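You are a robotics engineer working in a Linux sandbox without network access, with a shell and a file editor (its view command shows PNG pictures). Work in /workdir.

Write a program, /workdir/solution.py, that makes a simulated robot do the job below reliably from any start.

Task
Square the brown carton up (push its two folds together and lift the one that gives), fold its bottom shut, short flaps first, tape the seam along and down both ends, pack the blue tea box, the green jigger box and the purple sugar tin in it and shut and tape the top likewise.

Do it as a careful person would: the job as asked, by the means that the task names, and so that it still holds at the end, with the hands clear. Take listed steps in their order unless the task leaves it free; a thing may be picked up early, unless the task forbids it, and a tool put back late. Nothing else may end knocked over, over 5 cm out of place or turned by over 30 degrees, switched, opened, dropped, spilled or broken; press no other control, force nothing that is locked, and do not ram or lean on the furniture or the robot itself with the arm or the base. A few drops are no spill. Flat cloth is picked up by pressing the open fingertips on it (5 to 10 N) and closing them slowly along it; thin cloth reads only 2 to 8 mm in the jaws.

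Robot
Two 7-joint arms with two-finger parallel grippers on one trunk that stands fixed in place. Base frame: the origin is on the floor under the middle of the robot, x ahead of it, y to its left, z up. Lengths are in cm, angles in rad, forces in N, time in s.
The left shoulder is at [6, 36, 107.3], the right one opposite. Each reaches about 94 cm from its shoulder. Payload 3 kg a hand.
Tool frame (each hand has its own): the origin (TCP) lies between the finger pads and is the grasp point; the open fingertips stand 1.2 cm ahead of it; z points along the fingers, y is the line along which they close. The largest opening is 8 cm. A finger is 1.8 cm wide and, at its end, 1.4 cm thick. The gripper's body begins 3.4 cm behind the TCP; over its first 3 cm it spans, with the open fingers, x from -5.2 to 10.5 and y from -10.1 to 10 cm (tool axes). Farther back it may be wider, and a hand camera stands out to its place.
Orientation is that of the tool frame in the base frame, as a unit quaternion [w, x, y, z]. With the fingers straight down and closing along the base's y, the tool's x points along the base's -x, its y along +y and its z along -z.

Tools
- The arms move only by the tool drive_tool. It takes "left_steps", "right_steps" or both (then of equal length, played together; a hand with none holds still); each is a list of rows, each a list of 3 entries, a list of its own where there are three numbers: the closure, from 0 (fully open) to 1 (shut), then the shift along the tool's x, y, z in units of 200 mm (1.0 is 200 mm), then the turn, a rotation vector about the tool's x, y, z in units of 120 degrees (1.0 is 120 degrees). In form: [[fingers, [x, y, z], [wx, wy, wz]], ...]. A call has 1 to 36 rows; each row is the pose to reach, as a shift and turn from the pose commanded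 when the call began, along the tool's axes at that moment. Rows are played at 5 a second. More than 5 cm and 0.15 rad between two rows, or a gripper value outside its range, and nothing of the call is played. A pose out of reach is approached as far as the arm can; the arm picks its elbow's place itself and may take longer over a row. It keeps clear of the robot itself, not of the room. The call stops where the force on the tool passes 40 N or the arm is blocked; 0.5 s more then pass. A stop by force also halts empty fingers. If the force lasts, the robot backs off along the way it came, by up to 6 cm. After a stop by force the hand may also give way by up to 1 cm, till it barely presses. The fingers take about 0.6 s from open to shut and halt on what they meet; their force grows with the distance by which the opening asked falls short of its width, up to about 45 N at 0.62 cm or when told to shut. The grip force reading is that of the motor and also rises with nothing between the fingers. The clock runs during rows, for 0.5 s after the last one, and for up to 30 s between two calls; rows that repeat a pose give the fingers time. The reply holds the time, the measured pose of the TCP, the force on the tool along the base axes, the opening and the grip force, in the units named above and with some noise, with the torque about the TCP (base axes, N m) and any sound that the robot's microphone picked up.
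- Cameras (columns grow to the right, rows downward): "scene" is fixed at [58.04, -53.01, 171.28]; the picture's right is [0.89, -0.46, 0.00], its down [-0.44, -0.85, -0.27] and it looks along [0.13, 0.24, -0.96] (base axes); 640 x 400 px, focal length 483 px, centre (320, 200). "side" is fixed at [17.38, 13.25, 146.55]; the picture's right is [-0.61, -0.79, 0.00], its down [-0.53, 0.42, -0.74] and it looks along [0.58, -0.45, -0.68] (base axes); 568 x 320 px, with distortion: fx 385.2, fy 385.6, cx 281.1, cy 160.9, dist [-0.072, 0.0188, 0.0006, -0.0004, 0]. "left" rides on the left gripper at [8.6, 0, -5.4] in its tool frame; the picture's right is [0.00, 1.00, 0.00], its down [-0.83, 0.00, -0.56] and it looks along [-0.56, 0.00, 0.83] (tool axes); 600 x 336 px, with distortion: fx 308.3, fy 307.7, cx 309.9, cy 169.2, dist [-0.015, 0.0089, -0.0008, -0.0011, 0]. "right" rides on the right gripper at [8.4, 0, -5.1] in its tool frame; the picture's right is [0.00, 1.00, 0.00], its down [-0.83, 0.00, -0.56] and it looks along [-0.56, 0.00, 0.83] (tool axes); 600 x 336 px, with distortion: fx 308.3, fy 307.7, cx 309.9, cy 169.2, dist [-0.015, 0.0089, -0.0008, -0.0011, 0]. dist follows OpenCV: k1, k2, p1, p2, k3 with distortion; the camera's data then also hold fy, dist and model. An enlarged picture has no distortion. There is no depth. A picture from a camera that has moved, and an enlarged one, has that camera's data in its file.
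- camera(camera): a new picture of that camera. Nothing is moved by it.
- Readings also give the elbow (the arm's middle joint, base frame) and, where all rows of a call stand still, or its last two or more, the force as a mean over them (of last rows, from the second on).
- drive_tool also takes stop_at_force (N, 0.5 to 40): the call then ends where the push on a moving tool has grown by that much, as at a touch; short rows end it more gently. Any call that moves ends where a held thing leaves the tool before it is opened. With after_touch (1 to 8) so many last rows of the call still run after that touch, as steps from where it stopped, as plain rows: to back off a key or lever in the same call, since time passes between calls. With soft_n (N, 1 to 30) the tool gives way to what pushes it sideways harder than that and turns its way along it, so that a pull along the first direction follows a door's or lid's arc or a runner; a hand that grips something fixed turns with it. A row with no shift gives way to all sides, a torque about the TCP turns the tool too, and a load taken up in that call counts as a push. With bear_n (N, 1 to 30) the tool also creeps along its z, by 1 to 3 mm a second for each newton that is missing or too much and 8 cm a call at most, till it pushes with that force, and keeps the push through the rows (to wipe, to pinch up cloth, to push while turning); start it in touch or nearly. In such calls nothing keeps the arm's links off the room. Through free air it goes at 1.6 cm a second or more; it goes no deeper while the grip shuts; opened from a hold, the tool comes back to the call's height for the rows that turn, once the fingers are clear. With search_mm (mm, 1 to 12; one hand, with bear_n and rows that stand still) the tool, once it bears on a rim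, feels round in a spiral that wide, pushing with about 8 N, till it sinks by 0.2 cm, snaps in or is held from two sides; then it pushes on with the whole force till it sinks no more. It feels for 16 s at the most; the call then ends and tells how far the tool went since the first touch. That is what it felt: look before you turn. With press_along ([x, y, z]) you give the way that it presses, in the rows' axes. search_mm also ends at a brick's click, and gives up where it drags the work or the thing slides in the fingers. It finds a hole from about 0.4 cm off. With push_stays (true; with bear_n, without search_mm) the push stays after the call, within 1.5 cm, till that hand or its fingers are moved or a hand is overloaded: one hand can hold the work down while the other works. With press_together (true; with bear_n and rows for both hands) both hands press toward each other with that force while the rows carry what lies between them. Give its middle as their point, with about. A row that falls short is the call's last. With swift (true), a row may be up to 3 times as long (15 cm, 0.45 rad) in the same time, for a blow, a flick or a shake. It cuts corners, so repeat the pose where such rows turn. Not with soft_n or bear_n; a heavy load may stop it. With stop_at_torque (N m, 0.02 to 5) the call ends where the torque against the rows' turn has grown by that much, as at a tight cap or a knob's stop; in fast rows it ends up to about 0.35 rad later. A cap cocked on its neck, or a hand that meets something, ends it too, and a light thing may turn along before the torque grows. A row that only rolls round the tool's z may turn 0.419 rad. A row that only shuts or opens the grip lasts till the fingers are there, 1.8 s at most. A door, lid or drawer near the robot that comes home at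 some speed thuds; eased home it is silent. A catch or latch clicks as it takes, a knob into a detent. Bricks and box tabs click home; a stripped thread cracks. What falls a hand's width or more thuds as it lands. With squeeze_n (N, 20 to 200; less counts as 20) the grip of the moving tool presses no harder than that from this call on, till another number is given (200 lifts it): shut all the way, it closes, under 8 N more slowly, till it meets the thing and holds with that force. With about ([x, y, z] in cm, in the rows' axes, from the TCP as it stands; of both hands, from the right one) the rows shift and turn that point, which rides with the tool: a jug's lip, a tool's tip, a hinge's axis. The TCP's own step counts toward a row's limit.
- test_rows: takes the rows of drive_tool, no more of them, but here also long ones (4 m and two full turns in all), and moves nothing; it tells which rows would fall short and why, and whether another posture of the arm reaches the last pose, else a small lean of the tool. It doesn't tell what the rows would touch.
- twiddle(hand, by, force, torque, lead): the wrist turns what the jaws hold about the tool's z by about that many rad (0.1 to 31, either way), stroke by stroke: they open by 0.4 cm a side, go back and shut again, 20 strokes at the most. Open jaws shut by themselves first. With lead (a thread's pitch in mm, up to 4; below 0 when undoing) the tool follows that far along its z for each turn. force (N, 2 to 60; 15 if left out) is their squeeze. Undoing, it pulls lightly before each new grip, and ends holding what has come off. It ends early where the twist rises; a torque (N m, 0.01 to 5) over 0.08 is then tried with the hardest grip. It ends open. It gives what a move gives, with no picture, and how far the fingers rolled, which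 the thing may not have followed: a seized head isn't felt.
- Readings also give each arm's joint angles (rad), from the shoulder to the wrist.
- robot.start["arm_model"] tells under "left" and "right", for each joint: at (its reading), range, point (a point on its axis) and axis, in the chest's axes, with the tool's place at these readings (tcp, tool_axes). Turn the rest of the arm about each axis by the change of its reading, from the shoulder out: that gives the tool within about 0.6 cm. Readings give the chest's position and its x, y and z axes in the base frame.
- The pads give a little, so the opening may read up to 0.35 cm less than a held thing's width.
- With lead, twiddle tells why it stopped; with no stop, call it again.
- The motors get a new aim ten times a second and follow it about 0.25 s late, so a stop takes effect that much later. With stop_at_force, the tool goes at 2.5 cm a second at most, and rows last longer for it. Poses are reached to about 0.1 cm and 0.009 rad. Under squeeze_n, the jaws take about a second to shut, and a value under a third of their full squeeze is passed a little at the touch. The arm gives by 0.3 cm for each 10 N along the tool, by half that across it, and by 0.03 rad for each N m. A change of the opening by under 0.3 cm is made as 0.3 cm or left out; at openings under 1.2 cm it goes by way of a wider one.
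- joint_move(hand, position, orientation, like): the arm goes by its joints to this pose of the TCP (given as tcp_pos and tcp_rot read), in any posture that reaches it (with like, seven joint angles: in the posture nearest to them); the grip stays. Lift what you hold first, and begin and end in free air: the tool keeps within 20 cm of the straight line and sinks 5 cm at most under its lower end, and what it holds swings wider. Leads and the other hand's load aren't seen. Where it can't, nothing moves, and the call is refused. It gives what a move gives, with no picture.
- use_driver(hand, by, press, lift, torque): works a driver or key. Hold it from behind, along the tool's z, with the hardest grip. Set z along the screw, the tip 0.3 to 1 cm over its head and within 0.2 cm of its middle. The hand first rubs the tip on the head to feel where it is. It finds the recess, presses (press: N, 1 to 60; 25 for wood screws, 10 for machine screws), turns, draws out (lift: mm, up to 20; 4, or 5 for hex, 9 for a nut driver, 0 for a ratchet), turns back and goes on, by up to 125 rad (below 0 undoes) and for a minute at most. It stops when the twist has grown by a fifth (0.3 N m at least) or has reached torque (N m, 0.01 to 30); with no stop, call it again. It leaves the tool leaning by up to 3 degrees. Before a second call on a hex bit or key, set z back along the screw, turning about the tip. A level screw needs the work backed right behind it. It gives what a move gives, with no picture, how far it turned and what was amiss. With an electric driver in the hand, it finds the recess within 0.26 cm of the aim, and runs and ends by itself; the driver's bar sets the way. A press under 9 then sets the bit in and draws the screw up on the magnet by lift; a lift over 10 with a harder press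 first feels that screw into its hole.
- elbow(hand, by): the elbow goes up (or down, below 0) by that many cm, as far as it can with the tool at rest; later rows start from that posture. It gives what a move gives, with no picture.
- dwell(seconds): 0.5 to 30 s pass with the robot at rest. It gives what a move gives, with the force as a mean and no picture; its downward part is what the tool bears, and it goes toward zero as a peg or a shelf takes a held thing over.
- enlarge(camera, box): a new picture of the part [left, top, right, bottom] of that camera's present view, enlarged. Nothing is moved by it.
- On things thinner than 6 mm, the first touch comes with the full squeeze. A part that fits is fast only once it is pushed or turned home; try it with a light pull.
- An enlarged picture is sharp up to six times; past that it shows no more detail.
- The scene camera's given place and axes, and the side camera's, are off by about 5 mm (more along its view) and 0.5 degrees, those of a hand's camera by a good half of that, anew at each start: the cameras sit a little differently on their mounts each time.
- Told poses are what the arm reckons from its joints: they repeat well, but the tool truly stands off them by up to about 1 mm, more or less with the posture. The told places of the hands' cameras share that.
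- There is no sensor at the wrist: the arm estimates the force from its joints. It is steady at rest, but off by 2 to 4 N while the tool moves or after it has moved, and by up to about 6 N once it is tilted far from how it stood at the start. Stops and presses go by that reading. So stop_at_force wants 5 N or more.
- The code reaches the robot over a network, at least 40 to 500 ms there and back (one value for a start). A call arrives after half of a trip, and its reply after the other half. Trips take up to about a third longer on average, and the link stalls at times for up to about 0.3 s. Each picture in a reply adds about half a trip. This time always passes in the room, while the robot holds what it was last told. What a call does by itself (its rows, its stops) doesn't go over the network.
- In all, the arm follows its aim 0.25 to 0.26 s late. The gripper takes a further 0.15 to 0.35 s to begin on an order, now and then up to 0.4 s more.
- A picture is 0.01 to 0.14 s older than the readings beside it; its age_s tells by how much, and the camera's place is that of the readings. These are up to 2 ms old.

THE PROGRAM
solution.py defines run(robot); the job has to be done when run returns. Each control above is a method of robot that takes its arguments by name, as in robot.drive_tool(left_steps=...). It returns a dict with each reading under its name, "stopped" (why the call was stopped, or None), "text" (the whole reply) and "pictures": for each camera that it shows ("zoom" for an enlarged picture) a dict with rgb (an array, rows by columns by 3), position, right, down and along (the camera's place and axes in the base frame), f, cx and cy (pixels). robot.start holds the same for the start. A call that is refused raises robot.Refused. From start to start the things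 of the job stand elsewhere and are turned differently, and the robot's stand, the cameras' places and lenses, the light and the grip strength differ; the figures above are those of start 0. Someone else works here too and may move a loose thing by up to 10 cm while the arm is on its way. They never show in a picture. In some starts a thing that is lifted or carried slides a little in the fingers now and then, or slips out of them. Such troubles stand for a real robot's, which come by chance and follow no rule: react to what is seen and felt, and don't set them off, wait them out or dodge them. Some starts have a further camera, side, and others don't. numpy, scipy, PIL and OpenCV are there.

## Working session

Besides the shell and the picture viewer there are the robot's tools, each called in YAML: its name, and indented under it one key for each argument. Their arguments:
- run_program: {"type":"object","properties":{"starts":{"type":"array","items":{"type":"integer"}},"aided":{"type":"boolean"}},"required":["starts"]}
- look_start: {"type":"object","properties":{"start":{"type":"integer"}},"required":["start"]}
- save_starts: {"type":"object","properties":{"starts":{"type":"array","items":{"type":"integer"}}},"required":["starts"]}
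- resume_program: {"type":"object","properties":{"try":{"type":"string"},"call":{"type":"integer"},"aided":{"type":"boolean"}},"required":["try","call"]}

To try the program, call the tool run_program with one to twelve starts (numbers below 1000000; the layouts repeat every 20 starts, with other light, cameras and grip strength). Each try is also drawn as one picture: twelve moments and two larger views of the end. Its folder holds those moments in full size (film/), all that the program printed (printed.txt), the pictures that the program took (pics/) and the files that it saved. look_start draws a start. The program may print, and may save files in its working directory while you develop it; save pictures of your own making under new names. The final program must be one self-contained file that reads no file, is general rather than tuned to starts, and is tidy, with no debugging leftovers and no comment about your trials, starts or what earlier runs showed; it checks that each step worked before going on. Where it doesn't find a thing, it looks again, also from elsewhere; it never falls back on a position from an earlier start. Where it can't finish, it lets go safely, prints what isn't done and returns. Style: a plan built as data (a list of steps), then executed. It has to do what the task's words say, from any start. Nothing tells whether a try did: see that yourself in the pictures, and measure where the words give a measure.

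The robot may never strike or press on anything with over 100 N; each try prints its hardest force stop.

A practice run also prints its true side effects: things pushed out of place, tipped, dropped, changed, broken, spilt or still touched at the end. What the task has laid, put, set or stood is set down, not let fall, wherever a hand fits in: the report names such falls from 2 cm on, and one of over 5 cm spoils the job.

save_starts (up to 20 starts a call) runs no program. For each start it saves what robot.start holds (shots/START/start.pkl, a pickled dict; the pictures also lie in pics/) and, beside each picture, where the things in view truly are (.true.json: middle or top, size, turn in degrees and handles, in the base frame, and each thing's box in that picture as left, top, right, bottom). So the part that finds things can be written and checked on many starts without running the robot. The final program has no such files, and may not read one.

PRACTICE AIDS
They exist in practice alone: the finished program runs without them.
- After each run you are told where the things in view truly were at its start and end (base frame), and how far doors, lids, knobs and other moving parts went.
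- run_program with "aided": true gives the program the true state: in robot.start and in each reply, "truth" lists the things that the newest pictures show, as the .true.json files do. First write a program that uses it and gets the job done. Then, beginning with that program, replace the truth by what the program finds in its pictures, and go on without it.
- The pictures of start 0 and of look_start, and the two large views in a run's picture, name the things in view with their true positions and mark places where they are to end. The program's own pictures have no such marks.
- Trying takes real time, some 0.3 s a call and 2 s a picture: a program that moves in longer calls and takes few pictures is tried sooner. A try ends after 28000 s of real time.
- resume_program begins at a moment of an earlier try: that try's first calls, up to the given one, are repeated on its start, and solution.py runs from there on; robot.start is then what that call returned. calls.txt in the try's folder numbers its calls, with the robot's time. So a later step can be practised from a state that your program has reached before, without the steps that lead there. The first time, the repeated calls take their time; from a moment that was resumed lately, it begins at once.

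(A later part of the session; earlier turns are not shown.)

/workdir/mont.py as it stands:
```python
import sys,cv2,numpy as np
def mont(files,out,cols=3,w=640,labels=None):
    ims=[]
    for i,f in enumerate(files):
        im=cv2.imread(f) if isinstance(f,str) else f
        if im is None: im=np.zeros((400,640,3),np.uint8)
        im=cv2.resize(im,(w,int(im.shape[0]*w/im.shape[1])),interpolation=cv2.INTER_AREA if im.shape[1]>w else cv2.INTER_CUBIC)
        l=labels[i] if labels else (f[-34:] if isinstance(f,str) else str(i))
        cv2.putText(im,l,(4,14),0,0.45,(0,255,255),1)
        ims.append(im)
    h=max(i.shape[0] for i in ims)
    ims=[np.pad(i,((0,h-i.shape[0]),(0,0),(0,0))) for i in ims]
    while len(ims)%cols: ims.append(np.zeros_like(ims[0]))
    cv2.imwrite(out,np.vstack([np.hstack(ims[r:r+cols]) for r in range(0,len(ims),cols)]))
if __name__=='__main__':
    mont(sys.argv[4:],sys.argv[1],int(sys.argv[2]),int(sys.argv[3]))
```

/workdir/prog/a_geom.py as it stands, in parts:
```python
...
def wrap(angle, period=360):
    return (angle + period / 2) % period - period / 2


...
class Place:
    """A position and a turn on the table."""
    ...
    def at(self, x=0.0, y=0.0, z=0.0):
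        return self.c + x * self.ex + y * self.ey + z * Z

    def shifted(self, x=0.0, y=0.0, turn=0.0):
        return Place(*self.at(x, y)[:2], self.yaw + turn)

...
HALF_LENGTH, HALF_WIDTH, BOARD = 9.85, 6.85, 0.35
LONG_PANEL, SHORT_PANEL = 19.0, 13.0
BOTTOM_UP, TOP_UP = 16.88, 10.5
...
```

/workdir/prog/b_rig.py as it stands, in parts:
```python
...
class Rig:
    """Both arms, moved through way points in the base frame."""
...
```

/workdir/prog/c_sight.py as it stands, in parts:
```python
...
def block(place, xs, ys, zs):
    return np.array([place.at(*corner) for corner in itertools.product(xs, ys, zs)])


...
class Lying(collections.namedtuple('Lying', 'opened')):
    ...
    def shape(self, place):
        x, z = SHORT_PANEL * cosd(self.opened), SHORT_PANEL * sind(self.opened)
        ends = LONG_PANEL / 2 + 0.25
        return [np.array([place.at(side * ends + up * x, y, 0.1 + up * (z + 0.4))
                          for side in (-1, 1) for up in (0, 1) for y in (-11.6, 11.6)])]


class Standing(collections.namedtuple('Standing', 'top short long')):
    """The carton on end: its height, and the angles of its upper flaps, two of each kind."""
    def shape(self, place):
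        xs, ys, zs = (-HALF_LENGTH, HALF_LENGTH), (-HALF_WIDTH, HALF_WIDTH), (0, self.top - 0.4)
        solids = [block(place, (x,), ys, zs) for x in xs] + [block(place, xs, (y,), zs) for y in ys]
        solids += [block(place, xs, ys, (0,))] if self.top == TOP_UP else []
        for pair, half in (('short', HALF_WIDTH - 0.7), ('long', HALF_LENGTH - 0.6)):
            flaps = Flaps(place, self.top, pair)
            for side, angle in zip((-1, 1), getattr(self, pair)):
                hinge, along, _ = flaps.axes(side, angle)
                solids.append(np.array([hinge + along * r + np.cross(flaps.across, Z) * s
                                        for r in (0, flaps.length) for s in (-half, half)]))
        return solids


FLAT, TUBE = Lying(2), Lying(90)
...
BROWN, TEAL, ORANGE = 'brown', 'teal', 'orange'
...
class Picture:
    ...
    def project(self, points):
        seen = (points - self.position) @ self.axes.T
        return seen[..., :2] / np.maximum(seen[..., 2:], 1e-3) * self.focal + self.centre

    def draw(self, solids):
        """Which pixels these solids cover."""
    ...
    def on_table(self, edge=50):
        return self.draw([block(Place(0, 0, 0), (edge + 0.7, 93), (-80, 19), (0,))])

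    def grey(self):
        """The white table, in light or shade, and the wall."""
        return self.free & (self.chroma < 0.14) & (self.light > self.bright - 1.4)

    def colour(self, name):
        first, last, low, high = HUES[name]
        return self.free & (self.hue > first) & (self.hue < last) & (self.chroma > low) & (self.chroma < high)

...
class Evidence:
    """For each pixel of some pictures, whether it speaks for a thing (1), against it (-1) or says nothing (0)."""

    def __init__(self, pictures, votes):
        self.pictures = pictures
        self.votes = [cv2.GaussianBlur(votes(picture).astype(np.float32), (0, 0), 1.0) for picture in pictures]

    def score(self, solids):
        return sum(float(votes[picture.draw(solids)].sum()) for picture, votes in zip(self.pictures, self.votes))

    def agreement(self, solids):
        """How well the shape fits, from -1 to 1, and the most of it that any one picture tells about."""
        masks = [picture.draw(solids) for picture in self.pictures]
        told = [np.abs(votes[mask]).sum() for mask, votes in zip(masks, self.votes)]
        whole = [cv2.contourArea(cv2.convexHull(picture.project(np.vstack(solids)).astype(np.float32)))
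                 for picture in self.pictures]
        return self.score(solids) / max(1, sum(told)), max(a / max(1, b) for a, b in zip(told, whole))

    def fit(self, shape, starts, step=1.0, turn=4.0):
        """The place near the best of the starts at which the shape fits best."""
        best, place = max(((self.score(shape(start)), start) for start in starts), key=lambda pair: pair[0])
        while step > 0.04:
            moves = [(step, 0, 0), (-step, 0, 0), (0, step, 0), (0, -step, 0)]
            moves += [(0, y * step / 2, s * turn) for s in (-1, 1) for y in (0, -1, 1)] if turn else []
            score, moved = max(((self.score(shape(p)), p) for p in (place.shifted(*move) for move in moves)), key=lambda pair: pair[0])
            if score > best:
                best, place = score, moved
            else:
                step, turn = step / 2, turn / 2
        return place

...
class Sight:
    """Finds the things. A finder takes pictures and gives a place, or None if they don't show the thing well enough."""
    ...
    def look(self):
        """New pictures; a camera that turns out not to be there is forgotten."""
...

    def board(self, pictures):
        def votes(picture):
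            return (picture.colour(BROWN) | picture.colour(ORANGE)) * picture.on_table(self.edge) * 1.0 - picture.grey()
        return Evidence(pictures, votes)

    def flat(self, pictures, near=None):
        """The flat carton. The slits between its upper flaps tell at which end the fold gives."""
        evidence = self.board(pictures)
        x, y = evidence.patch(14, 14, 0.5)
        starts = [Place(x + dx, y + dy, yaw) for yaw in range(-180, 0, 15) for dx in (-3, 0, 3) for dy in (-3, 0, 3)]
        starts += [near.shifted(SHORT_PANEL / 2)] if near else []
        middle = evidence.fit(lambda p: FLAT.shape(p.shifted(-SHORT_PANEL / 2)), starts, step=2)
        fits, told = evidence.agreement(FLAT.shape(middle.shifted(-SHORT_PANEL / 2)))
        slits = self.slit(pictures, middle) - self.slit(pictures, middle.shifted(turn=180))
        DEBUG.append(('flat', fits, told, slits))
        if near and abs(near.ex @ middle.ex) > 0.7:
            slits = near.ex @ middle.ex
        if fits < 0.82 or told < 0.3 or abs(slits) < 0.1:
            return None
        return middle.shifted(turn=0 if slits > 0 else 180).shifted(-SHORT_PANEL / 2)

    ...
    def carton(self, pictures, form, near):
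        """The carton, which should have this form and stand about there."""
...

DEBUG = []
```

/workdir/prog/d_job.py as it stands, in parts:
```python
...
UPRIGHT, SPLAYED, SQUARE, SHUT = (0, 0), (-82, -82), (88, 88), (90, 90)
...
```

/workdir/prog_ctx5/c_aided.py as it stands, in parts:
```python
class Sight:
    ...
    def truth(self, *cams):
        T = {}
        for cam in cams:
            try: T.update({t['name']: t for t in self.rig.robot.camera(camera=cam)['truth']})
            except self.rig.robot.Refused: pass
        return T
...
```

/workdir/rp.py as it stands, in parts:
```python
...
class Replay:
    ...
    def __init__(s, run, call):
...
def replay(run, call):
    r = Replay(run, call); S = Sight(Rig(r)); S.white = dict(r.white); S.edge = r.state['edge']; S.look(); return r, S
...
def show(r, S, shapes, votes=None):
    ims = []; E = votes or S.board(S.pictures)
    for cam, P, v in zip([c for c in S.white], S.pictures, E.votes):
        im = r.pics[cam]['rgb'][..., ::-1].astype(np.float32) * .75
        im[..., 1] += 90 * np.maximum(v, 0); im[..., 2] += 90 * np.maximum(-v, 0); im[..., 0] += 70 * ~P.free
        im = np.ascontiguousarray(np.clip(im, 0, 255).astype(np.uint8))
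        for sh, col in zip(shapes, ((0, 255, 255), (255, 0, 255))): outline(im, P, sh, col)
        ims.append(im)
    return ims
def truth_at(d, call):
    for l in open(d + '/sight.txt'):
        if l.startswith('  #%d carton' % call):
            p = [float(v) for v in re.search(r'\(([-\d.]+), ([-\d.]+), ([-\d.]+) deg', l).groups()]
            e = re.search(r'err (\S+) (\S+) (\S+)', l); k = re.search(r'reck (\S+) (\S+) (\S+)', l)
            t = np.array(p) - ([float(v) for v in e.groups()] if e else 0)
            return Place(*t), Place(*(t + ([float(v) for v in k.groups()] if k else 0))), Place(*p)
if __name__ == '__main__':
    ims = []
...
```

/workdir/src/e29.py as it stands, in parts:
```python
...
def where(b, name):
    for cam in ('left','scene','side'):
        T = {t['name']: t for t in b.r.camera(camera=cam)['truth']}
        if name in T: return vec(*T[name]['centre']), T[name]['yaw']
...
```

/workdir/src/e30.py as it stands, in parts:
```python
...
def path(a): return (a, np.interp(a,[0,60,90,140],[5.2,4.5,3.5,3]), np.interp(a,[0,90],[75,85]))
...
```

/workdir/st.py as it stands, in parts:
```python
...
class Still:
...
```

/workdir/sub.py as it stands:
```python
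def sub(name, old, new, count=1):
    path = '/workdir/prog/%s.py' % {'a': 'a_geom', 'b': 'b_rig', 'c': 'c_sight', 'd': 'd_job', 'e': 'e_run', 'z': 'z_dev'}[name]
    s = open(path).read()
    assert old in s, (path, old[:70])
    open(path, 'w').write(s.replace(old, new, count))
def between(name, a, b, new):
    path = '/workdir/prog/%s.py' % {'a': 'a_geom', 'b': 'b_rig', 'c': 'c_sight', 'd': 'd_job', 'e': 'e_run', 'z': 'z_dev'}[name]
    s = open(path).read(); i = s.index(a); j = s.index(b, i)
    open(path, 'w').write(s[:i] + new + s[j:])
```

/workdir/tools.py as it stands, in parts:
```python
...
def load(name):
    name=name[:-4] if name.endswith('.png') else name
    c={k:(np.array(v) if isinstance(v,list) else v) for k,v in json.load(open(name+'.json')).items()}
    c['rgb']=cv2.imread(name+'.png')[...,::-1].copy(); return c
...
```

View /workdir/v/m.png

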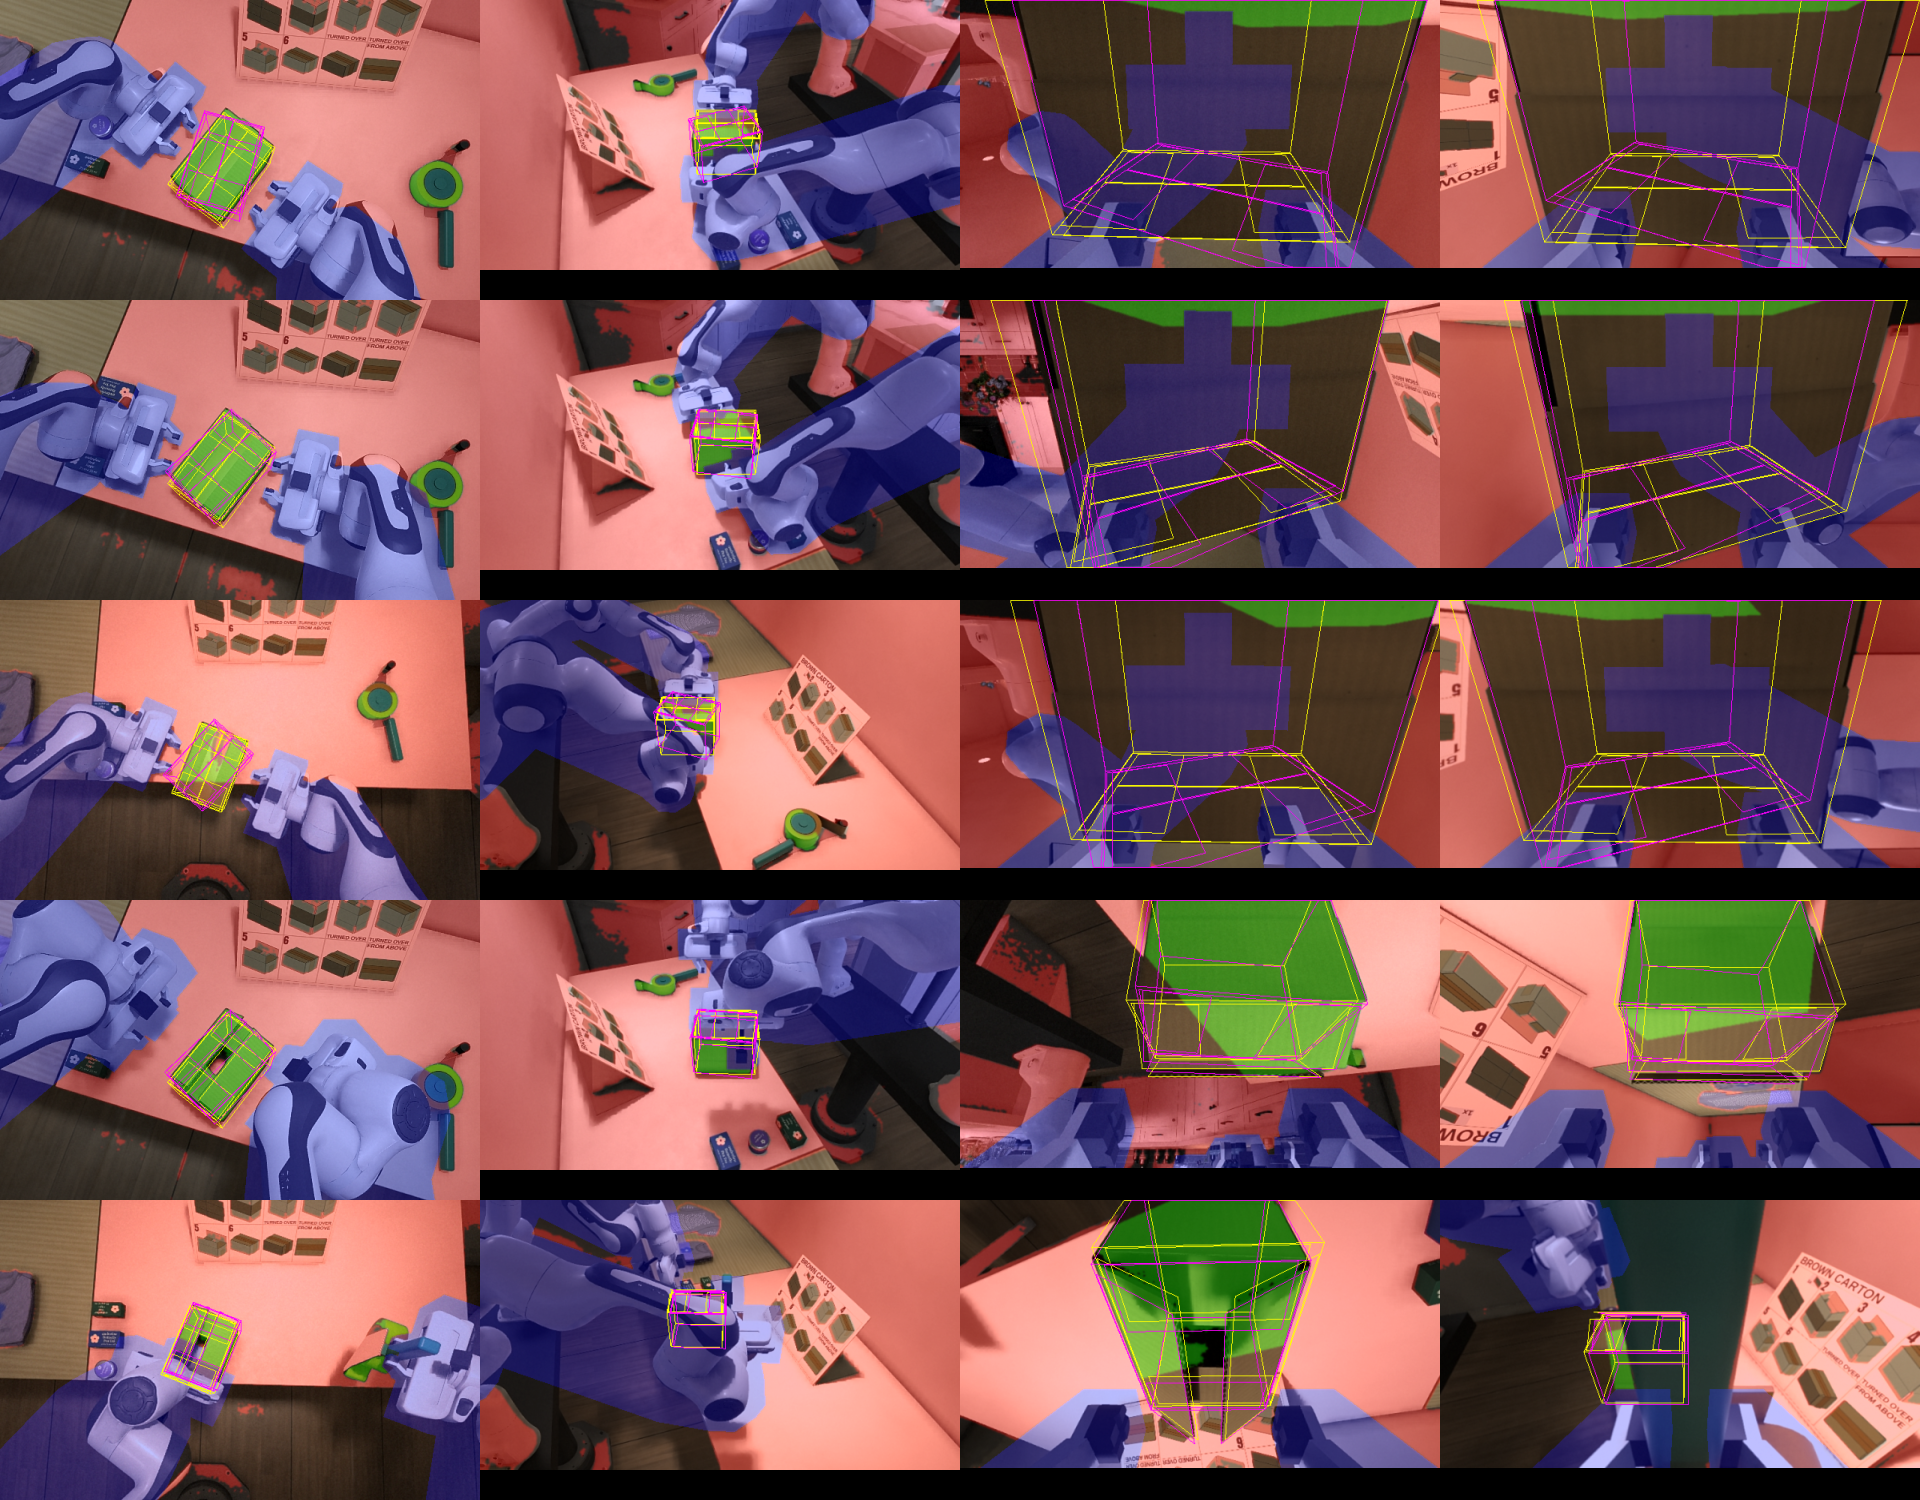

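```bash
cd /workdir; cat > ds.py <<'E'
"""dataset of carton looks with truth: ds.py RUN... -> ds.pkl (appends)"""
from rp import *
def form_of(l):
    a = {k: float(v) for k, v in re.findall(r'(\w+)=(-?\d+)', l)}
    return a
if __name__ == '__main__':
    D = pickle.load(open('ds.pkl', 'rb')) if os.path.exists('ds.pkl') else {}
    for run in sys.argv[1:]:
        for d in glob.glob('runs/%s*' % run):
            name = os.path.basename(d); lines = open(d + '/sight.txt').read().split('\n'); S = [json.loads(l) for l in open(d + '/states.txt')]; seen = set()
            for i, l in enumerate(lines):
                m = re.match(r'  #(\d+) carton', l)
                if not m or ('err' not in l and 'true' not in l) or m.group(1) in seen: continue
                call = int(m.group(1)); seen.add(m.group(1))
                k = max(j for j, s in enumerate(S) if s['call'] < call)
                confirm = any(x.startswith('  #%d prefers' % call) for x in lines[i:i + 4]) or (k + 1 < len(S) and S[k + 1]['call'] - call < 9 and S[k]['step'] in (7, 19))
                if confirm and k + 1 >= len(S): continue
                form = S[k + confirm]['form']
                t, near, got = truth_at(d, call)
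                D[name, call] = (S[k]['step'], form, [*t.c[:2], t.yaw], [*near.c[:2], near.yaw])
    pickle.dump(D, open('ds.pkl', 'wb')); print(len(D))
E
python3 ds.py 061 062 064
cat > dt.py <<'E'
"""tests the carton finder on ds.pkl"""
from rp import *
from multiprocessing import Pool
D = pickle.load(open('ds.pkl', 'rb'))
def one(key):
    step, form, t, near = D[key]; form, t = eval(form), Place(*t)
    r, S = replay(*key); out = []
    for dx, dy, da in ((0.4, -0.3, 2), (4, 5, -12)) if 'far' in sys.argv else ((0.4, -0.3, 2),):
        if 'raw' in sys.argv:
            E = S.board(S.pictures, t); p = E.fit(form.shape, [t.shifted(dx, dy, da)]); DEBUG.append((0, *E.agreement(form.shape(p))))
        else: p = S.carton(S.pictures, form, t.shifted(dx, dy, da))
        out += [(p.c - t.c) @ t.ex, (p.c - t.c) @ t.ey, wrap(p.yaw - t.yaw, 180)] if p else [np.nan] * 3
        out += list(DEBUG[-1][1:3])
    return out
if __name__ == '__main__':
    cv2.setNumThreads(1)
    keys = [k for k in D if all(w in k[0] for w in sys.argv[1:] if w[0].isdigit())]
    R = np.array(Pool(os.cpu_count()).map(one, keys))
    for k, o in zip(keys, R):
        bad = not (np.abs(o.reshape(-1, 5)[:, :3]) < (.7, .7, 3)).all()
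        if 'v' in sys.argv or bad and 'q' not in sys.argv: print(k, D[k][0], ' '.join('%+.2f' % v for v in o))
    print('rms', np.round(np.sqrt(np.nanmean(R ** 2, 0)), 2), 'max', np.round(np.nanmax(np.abs(R), 0), 2), 'min', np.round(np.nanmin(R, 0)[3:5], 2), 'none', np.isnan(R).any(1).sum(), 'of', len(R))
E
nproc
python3 - <<'E'
from sub import *
between('c', "        xs, ys, zs = (-HALF_LENGTH, HALF_LENGTH)", "        for pair, half in", '''        xs, ys, foot = (-LONG_PANEL / 2, LONG_PANEL / 2), (-SHORT_PANEL / 2, SHORT_PANEL / 2), self.top - TOP_UP
        solids = [block(place, xs, ys, (0,))] if foot == 0 else []
        for inset, zs in [(0, (foot, self.top - 0.4))] + ([(0.4, (0, foot))] if foot else []):
            solids += [block(place, (side * HALF_LENGTH,), (ys[0] + inset, ys[1] - inset), zs) for side in (-1, 1)]
            solids += [block(place, (xs[0] + inset, xs[1] - inset), (side * HALF_WIDTH,), zs) for side in (-1, 1)]
''')
sub('c', "(('short', HALF_WIDTH - 0.7), ('long', HALF_LENGTH - 0.6))", "(('short', ys[1] - 0.4), ('long', xs[1] - 0.4))")
sub('c', "    def board(self, pictures):", "    def board(self, pictures, near=None):")
E
time python3 dt.py raw
```

```text
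49
2
('061_start11', 167) 3 -0.10 -1.05 +43.00 +0.46 +0.94
('061_start11', 173) 3 -0.37 +4.64 +0.25 +0.43 +0.95
('061_start11', 179) 3 -0.22 +4.57 +2.00 +0.58 +0.95
('061_start11', 232) 6 +0.14 +0.66 -4.00 +0.98 +0.88
('064_start11', 219) 6 +0.44 +0.82 -5.50 +0.97 +0.89
('064_start11', 295) 10 +0.68 +0.56 +13.25 +0.89 +0.98
('064_start11', 303) 10 +0.46 +0.66 -7.75 +0.94 +0.96
('064_start15', 145) 3 -0.33 -0.72 +0.00 +0.96 +0.85
('064_start15', 212) 6 +0.16 -0.20 -6.50 +0.98 +0.82
('064_start15', 233) 7 +0.78 -0.42 +0.50 +0.94 +0.69
('064_start15', 238) 7 +1.02 -0.39 +0.25 +0.94 +0.66
('064_start15', 296) 9 +0.21 +0.55 -3.25 +0.96 +0.63
('064_start15', 304) 10 +0.30 +0.02 +10.50 +0.83 +0.61
('064_start15', 308) 10 +0.30 +0.02 +10.50 +0.83 +0.61
('064_start15', 315) 10 -0.75 -0.08 -1.00 +0.96 +0.68
('064_start15', 323) 10 +0.16 -0.11 +9.25 +0.79 +0.61
rms [0.38 1.   7.2  0.93 0.78] max [ 1.02  4.64 43.    0.99  0.99] min [0.43 0.44] none 0 of 49
real	0m8.640s
user	0m14.687s
sys	0m0.566s
```

```bash
cd /workdir; sed -n '/^3 stand/,/^4 fold/p' runs/061_start11/sight.txt | cut -c1-170; python3 - <<'E'
from st import *
out=[];ims=[]
for k in range(40):
    r=Still(k); S=Sight(Rig(r)); P=S.look(); row=[]
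    for cam,p in zip(S.white,P):
        floor=p.draw([block(Place(0,0,0),(-100,48),(-200,200),(0,))])&p.free
        if floor.mean()>.05 and cam!='side':
            b=p.colour(BROWN)|p.colour(ORANGE); m=floor&(p.chroma>.2)
            row.append('%s %.2f h%.0f'%(cam[0],b[floor].mean(),np.median(p.hue[m]) if m.any() else 0))
    t=lay.truth(k)['brown carton']; pl=Place(*t['centre'][:2],t['yaw']); m=P[0].draw(FLAT.shape(pl))&P[0].free
    print(k,*row,'carton h',np.round(np.percentile(P[0].hue[m],[15,50,85])), end=' || ' if k%2==0 else '\n')
E
```

```text
3 stand the carton bottom up (call 146, t=208)
  #153 carton  (66.90, -15.21, -84.0 deg) [0.94 0.99] err +0.2 +0.3 +1 reck -0.1 +0.5 +0 bbf=1 btf=0 bw=88 fbf=0 ftf=0 lbf=0 ltf=0 lw=92 rbf=-0 rtf=-0 rw=92 0.1s
  #163 carton  None [0.67 1.04] true (66.54, -9.22, -85.0 deg) reck -0.0 +0.2 +0 bbf=1 btf=0 bw=89 fbf=0 ftf=0 lbf=0 ltf=0 lw=91 rbf=-0 rtf=-0 rw=91 0.3s
  #163 carton  None [0.41 0.95] true (59.90, -9.80, -85.0 deg) reck +7.0 -5.4 +1 bbf=1 btf=0 bw=89 fbf=0 ftf=0 lbf=0 ltf=0 lw=91 rbf=-0 rtf=-0 rw=91 0.2s
  #163 prefers   [0.90 48374.07]    0.0s
  #167 carton  None [0.67 1.04] true (66.54, -9.22, -85.0 deg) reck -0.0 +0.2 +0 bbf=1 btf=0 bw=89 fbf=0 ftf=0 lbf=0 ltf=0 lw=91 rbf=-0 rtf=-0 rw=91 0.3s
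  #173 carton  None [0.72 1.04] true (66.54, -9.22, -85.0 deg) reck -0.0 +0.2 +0 fbf=0 lbf=0 lw=91 rbf=-0 rw=91 0.4s
  #179 carton  (66.49, -8.87, -84.0 deg) [0.81 1.02] err -0.1 +0.3 +1 reck -0.0 +0.2 +0 bbf=1 btf=0 bw=89 fbf=0 ftf=0 lbf=0 ltf=0 lw=91 rbf=-0 rtf=-0 rw=91 0.3s
4 fold the bottom's short flaps (call 179, t=251)
0 s 0.72 h316 r 0.84 h315 carton h [301. 303. 304.] || 1 s 0.44 h319 r 0.82 h315 carton h [301. 303. 305.]
2 s 0.56 h313 l 0.63 h316 carton h [303. 305. 306.] || 3 s 0.48 h314 r 0.88 h311 carton h [302. 304. 305.]
4 s 0.82 h315 l 0.86 h315 carton h [301. 302. 303.] || 5 s 0.31 h311 l 0.89 h313 r 0.85 h312 carton h [300. 302. 303.]
6 s 0.42 h314 l 0.87 h315 r 0.80 h314 carton h [302. 303. 305.] || 7 s 0.59 h313 l 0.81 h313 carton h [301. 301. 303.]
8 s 0.56 h315 r 0.86 h312 carton h [303. 304. 306.] || 9 s 0.40 h310 r 0.85 h312 carton h [301. 302. 304.]
10 s 0.66 h314 l 0.83 h314 carton h [300. 302. 304.] || 11 s 0.12 h318 carton h [303. 304. 305.]
12 s 0.35 h315 l 0.91 h314 r 0.84 h313 carton h [302. 304. 305.] || 13 s 0.56 h316 carton h [301. 302. 305.]
14 s 0.51 h315 l 0.87 h314 r 0.84 h314 carton h [301. 303. 304.] || 15 s 0.46 h316 r 0.88 h314 carton h [301. 302. 304.]
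16 s 0.49 h317 r 0.97 h314 carton h [301. 302. 303.] || 17 s 0.45 h313 carton h [301. 301. 302.]
18 s 0.43 h313 l 0.95 h313 r 0.85 h313 carton h [302. 304. 306.] || 19 carton h [303. 305. 306.]
20 s 0.60 h315 r 0.85 h313 carton h [301. 302. 303.] || 21 s 0.65 h312 l 0.92 h313 r 0.83 h313 carton h [301. 302. 305.]
22 s 0.26 h311 r 0.83 h311 carton h [302. 304. 306.] || 23 s 0.38 h313 carton h [302. 302. 303.]
24 s 0.52 h314 carton h [302. 304. 306.] || 25 s 0.98 h307 carton h [301. 302. 303.]
26 s 0.56 h312 carton h [302. 304. 305.] || 27 s 0.32 h312 carton h [302. 304. 306.]
28 s 0.44 h317 r 0.76 h315 carton h [301. 302. 303.] || 29 s 0.46 h316 l 0.78 h316 r 0.83 h314 carton h [302. 303. 304.]
30 s 0.55 h312 r 0.87 h312 carton h [304. 305. 306.] || 31 s 0.74 h315 r 0.83 h312 carton h [302. 304. 305.]
32 s 0.29 h318 l 0.95 h314 carton h [302. 303. 305.] || 33 s 0.41 h313 r 0.98 h312 carton h [301. 301. 302.]
34 s 0.44 h313 l 0.87 h315 r 0.84 h314 carton h [303. 304. 305.] || 35 s 0.45 h318 carton h [301. 302. 304.]
36 s 0.65 h316 r 0.94 h311 carton h [302. 303. 305.] || 37 s 0.87 h317 r 0.84 h314 carton h [301. 303. 304.]
38 s 0.55 h313 r 0.88 h313 carton h [302. 304. 305.] || 39 s 0.60 h315 carton h [301. 302. 304.]
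```

```bash
cd /workdir; python3 - <<'E'
import pickle
D=pickle.load(open('ds.pkl','rb'))
for c in (167,173,179): D['061_start11',c]=(3,'Standing(BOTTOM_UP,UPRIGHT,UPRIGHT)')+D['061_start11',c][2:]
pickle.dump(D,open('ds.pkl','wb'))
from sub import *
between('c', "    def __init__(self, pictures, votes):", "    def score", '''    def __init__(self, pictures, votes, near=None):
        """Given the thing's place, the many pixels of a close view count less each."""
        self.pictures = pictures
        self.votes = [cv2.GaussianBlur(votes(picture).astype(np.float32), (0, 0), 1.0) for picture in pictures]
        self.weights = [(np.linalg.norm(near.at(z=8) - picture.position) / picture.focal[0] * 5) ** PW if near else 1.0
                        for picture in pictures]

''')
between('c', "    def score(self, solids):", "    def fit(self", '''    def score(self, solids):
        return sum(weight * float(votes[picture.draw(solids)].sum())
                   for picture, votes, weight in zip(self.pictures, self.votes, self.weights))

    def agreement(self, solids):
        """How well the shape fits, from -1 to 1, and the most of it that any one picture tells about."""
        told = np.array([np.abs(votes[picture.draw(solids)]).sum() for picture, votes in zip(self.pictures, self.votes)])
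        whole = [cv2.contourArea(cv2.convexHull(picture.project(np.vstack(solids)).astype(np.float32)))
                 for picture in self.pictures]
        return self.score(solids) / max(1, told @ self.weights), max(told / np.maximum(1, whole))

''')
between('c', "        def votes(picture):\n            return (picture.colour(BROWN)", "    def flat", '''        """Off the white table, brown may as well be the wooden floor."""
        def votes(picture):
            brown = picture.colour(BROWN) | picture.colour(ORANGE)
            return brown * np.where(picture.on_table(self.edge), 1.0, OFF * (picture.hue < 309) * bool(near)) - picture.grey()
        return Evidence(pictures, votes, near)

''')
sub('c', "DEBUG = []", "DEBUG = []\nimport os\nPW, OFF = float(os.environ.get('PW', 1.5)), float(os.environ.get('OFF', 0.5))")
E
for pw in 0 1 1.5 2; do for off in 0 0.5 0.9; do echo -n "pw $pw off $off: "; PW=$pw OFF=$off python3 dt.py raw q; done; done
```

```text
pw 0 off 0: rms [0.38 0.34 3.75 0.95 0.76] max [ 1.02  0.82 13.25  0.99  0.99] min [0.79 0.44] none 0 of 49
pw 0 off 0.5: rms [0.32 0.35 2.99 0.97 0.8 ] max [ 0.77  1.11 10.75  0.99  0.99] min [0.94 0.44] none 0 of 49
pw 0 off 0.9: rms [0.33 0.4  3.38 0.97 0.84] max [ 0.91  1.18 10.75  0.99  0.99] min [0.94 0.45] none 0 of 49
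pw 1 off 0: rms [0.31 0.31 2.24 0.94 0.76] max [0.65 0.7  7.75 0.98 0.99] min [0.77 0.44] none 0 of 49
pw 1 off 0.5: rms [0.3  0.29 2.18 0.96 0.8 ] max [0.63 0.7  7.5  0.98 0.99] min [0.92 0.44] none 0 of 49
pw 1 off 0.9: rms [0.28 0.29 1.77 0.96 0.84] max [0.63 0.75 6.5  0.99 0.99] min [0.93 0.45] none 0 of 49
pw 1.5 off 0: rms [0.32 0.29 1.89 0.94 0.76] max [0.63 0.64 8.   0.98 0.99] min [0.77 0.44] none 0 of 49
pw 1.5 off 0.5: rms [0.28 0.28 1.74 0.95 0.8 ] max [0.63 0.7  7.   0.98 0.99] min [0.91 0.44] none 0 of 49
pw 1.5 off 0.9: rms [0.26 0.28 1.68 0.96 0.84] max [0.63 0.75 6.5  0.98 0.99] min [0.92 0.45] none 0 of 49
pw 2 off 0: rms [0.32 0.28 1.57 0.94 0.76] max [0.77 0.62 7.   0.98 0.99] min [0.79 0.44] none 0 of 49
pw 2 off 0.5: rms [0.28 0.29 1.46 0.95 0.8 ] max [0.7  0.75 6.5  0.98 0.99] min [0.89 0.44] none 0 of 49
pw 2 off 0.9: rms [0.28 0.27 1.42 0.95 0.84] max [0.63 0.62 6.   0.98 0.99] min [0.91 0.45] none 0 of 49
```

```bash
cd /workdir; PW=2 OFF=0.9 python3 dt.py raw v | cut -c1-70; sed -i 's/E = votes or S.board(S.pictures)/E = votes or S.board(S.pictures, Place(67,-9,0))/' rp.py; PW=2 OFF=0.9 python3 - <<'E'
from rp import *
D=pickle.load(open('ds.pkl','rb')); ims=[]
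for key in (('064_start11',219),('064_start15',212)):
    step,form,t,near=D[key]; form,t=eval(form),Place(*t); r,S=replay(*key); E=S.board(S.pictures,t); p=E.fit(form.shape,[t.shifted(.4,-.3,2)])
    i=show(r,S,[form.shape(t),form.shape(p)]); c=S.pictures[0].project(t.at(z=10)).astype(int)
    ims+=[cv2.resize(i[0][c[1]-70:c[1]+70,c[0]-120:c[0]+120],None,fx=3,fy=3)]+i[2:]
mont(ims,'v/m.png',3,640,['']*6)
E
```

```text
('061_start11', 146) 2 -0.37 +0.16 -1.00 +0.91 +0.90
('061_start11', 153) 3 -0.43 +0.16 +1.00 +0.95 +0.98
('061_start11', 163) 3 -0.23 -0.07 +0.50 +0.93 +0.54
('061_start11', 167) 3 -0.23 -0.07 +0.50 +0.93 +0.54
('061_start11', 173) 3 -0.37 +0.22 +1.25 +0.96 +0.87
('061_start11', 179) 3 -0.24 +0.07 +0.25 +0.96 +0.87
('061_start11', 186) 4 -0.30 +0.06 +1.00 +0.95 +0.65
('061_start11', 194) 4 -0.06 -0.02 -0.25 +0.94 +0.75
('061_start11', 204) 5 -0.10 +0.07 +2.25 +0.98 +0.79
('061_start11', 214) 5 +0.38 +0.07 -0.75 +0.98 +0.89
('061_start11', 220) 6 +0.52 +0.42 +0.25 +0.94 +0.86
('061_start11', 232) 6 +0.13 +0.40 -1.75 +0.96 +0.90
('061_start11', 253) 7 -0.12 +0.31 +0.25 +0.96 +0.90
('061_start11', 258) 7 -0.12 +0.24 +0.00 +0.96 +0.91
('061_start11', 305) 7 -0.19 +0.37 +1.75 +0.97 +0.91
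('062_start11', 253) 7 -0.11 +0.40 +0.25 +0.97 +0.90
('062_start11', 258) 7 -0.18 +0.21 +0.00 +0.97 +0.90
('064_start11', 144) 2 -0.50 +0.04 +0.00 +0.91 +0.89
('064_start11', 151) 3 -0.37 +0.23 +0.50 +0.95 +0.99
('064_start11', 161) 3 +0.03 -0.08 -0.25 +0.93 +0.55
('064_start11', 168) 4 +0.12 +0.07 +0.00 +0.96 +0.75
('064_start11', 182) 4 -0.13 +0.37 +0.25 +0.95 +0.76
('064_start11', 191) 5 -0.11 +0.03 +1.00 +0.98 +0.79
('064_start11', 201) 5 +0.37 +0.01 +0.00 +0.98 +0.90
('064_start11', 207) 6 +0.39 +0.32 +0.00 +0.94 +0.86
('064_start11', 219) 6 +0.39 +0.45 -2.75 +0.95 +0.90
('064_start11', 240) 7 +0.07 +0.19 +1.25 +0.96 +0.90
('064_start11', 245) 7 +0.20 +0.19 +1.50 +0.97 +0.92
('064_start11', 280) 7 +0.63 +0.25 -1.50 +0.96 +0.97
('064_start11', 295) 10 +0.62 +0.61 +0.50 +0.94 +0.96
('064_start11', 303) 10 +0.58 +0.62 -6.00 +0.94 +0.96
('064_start15', 139) 2 +0.03 -0.60 +1.25 +0.96 +0.90
('064_start15', 145) 3 -0.30 -0.60 +0.00 +0.97 +0.96
('064_start15', 155) 3 -0.00 -0.02 -1.25 +0.94 +0.45
('064_start15', 161) 4 +0.19 -0.07 -1.25 +0.97 +0.73
('064_start15', 175) 4 +0.09 -0.22 -0.75 +0.97 +0.69
('064_start15', 184) 5 +0.03 -0.05 +0.50 +0.98 +0.77
('064_start15', 194) 5 +0.01 +0.12 +0.50 +0.98 +0.78
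('064_start15', 200) 6 -0.11 -0.04 -0.75 +0.98 +0.84
('064_start15', 212) 6 -0.04 -0.35 -2.50 +0.98 +0.89
('064_start15', 233) 7 +0.15 -0.39 +0.25 +0.94 +0.82
('064_start15', 238) 7 +0.15 -0.36 +0.00 +0.94 +0.78
('064_start15', 271) 7 +0.09 -0.26 -1.75 +0.96 +0.95
('064_start15', 286) 9 +0.15 -0.22 +1.75 +0.95 +0.96
('064_start15', 296) 9 +0.14 +0.06 -0.50 +0.95 +0.80
('064_start15', 304) 10 +0.14 +0.03 +2.25 +0.92 +0.81
('064_start15', 308) 10 +0.14 +0.03 +2.25 +0.92 +0.81
('064_start15', 315) 10 -0.44 -0.09 -0.75 +0.96 +0.94
('064_start15', 323) 10 +0.14 +0.04 -1.00 +0.92 +0.79
rms [0.28 0.27 1.42 0.95 0.84] max [0.63 0.62 6.   0.98 0.99] min [0.9
```

View /workdir/v/m.png

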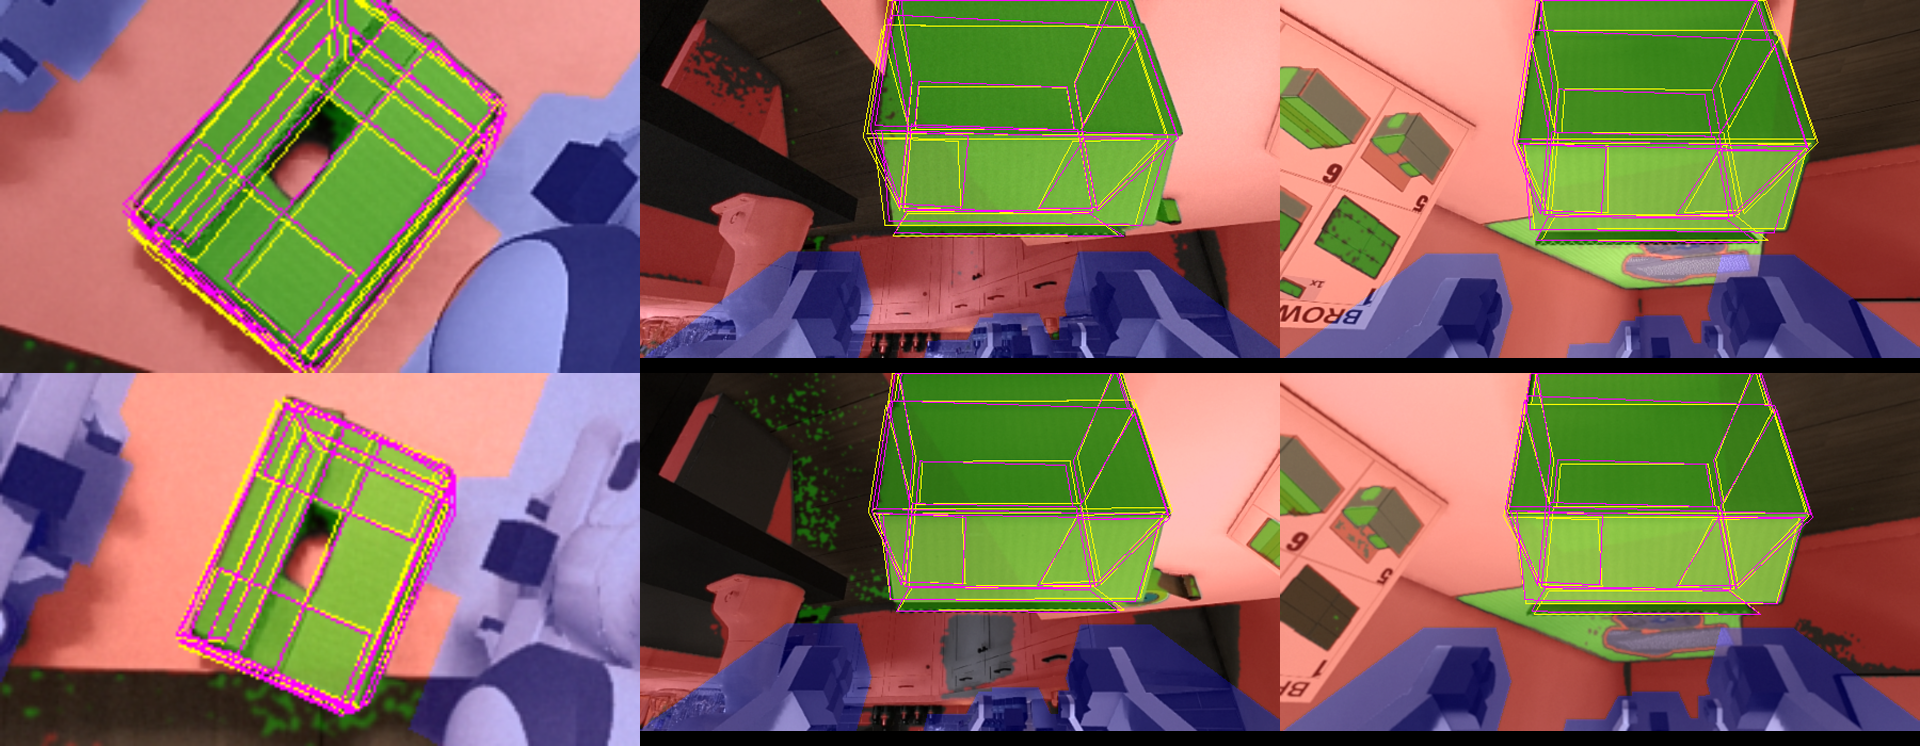

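```bash
cd /workdir; python3 - <<'E'
from sub import *
sub('c', "\nimport os\nPW, OFF = float(os.environ.get('PW', 1.5)), float(os.environ.get('OFF', 0.5))", "")
sub('c', '''"""Given the thing's place, the many pixels of a close view count less each."""''', '''"""Given the thing's place, each pixel counts by the area that it shows there."""''')
sub('c', "* 5) ** PW if near", "* 5) ** 2 if near")
between('c', '''        """Off the white table, brown may''', "        return Evidence(pictures, votes, near)", '''        """Off the white table, brown may be the wooden floor, which is a little redder than the carton."""
        def votes(picture):
            counts = picture.on_table(self.edge) | (picture.hue < 309) & bool(near)
            return ((picture.colour(BROWN) | picture.colour(ORANGE)) & counts) * 1.0 - picture.grey()
''')
E
python3 - <<'E'
from rp import *
D=pickle.load(open('ds.pkl','rb')); R=[]
for key,(step,form,t,near) in D.items():
    form,t=eval(form),Place(*t); r,S=replay(*key); E=S.board(S.pictures,t); b=E.score(form.shape(E.fit(form.shape,[t])))
    R.append([1-E.score(form.shape(t.shifted(*d)))/b for d in ((0,0,0),(1,0,0),(-1,0,0),(0,1,0),(0,-1,0),(2,0,0),(0,0,5),(0,0,-5),(0,0,10),(0,0,-10))])
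print(np.round(np.percentile(R,[0,25,50,75,100],axis=0)*100,1))
E
```

```text
[[ 0.2  1.1  1.   1.6  1.   6.9  1.   0.9  2.7  2.8]
 [ 0.4  3.8  4.2  4.8  4.8 11.9  2.1  1.7  4.6  4.5]
 [ 1.   6.2  5.2  6.1  7.3 14.3  3.   2.8  5.9  6.3]
 [ 1.4  7.5  7.4  7.8 10.6 16.1  4.1  3.8  7.4  7.8]
 [ 3.8 11.8 13.6 21.1 14.7 26.5  9.5  6.9 19.4 15.4]]
```

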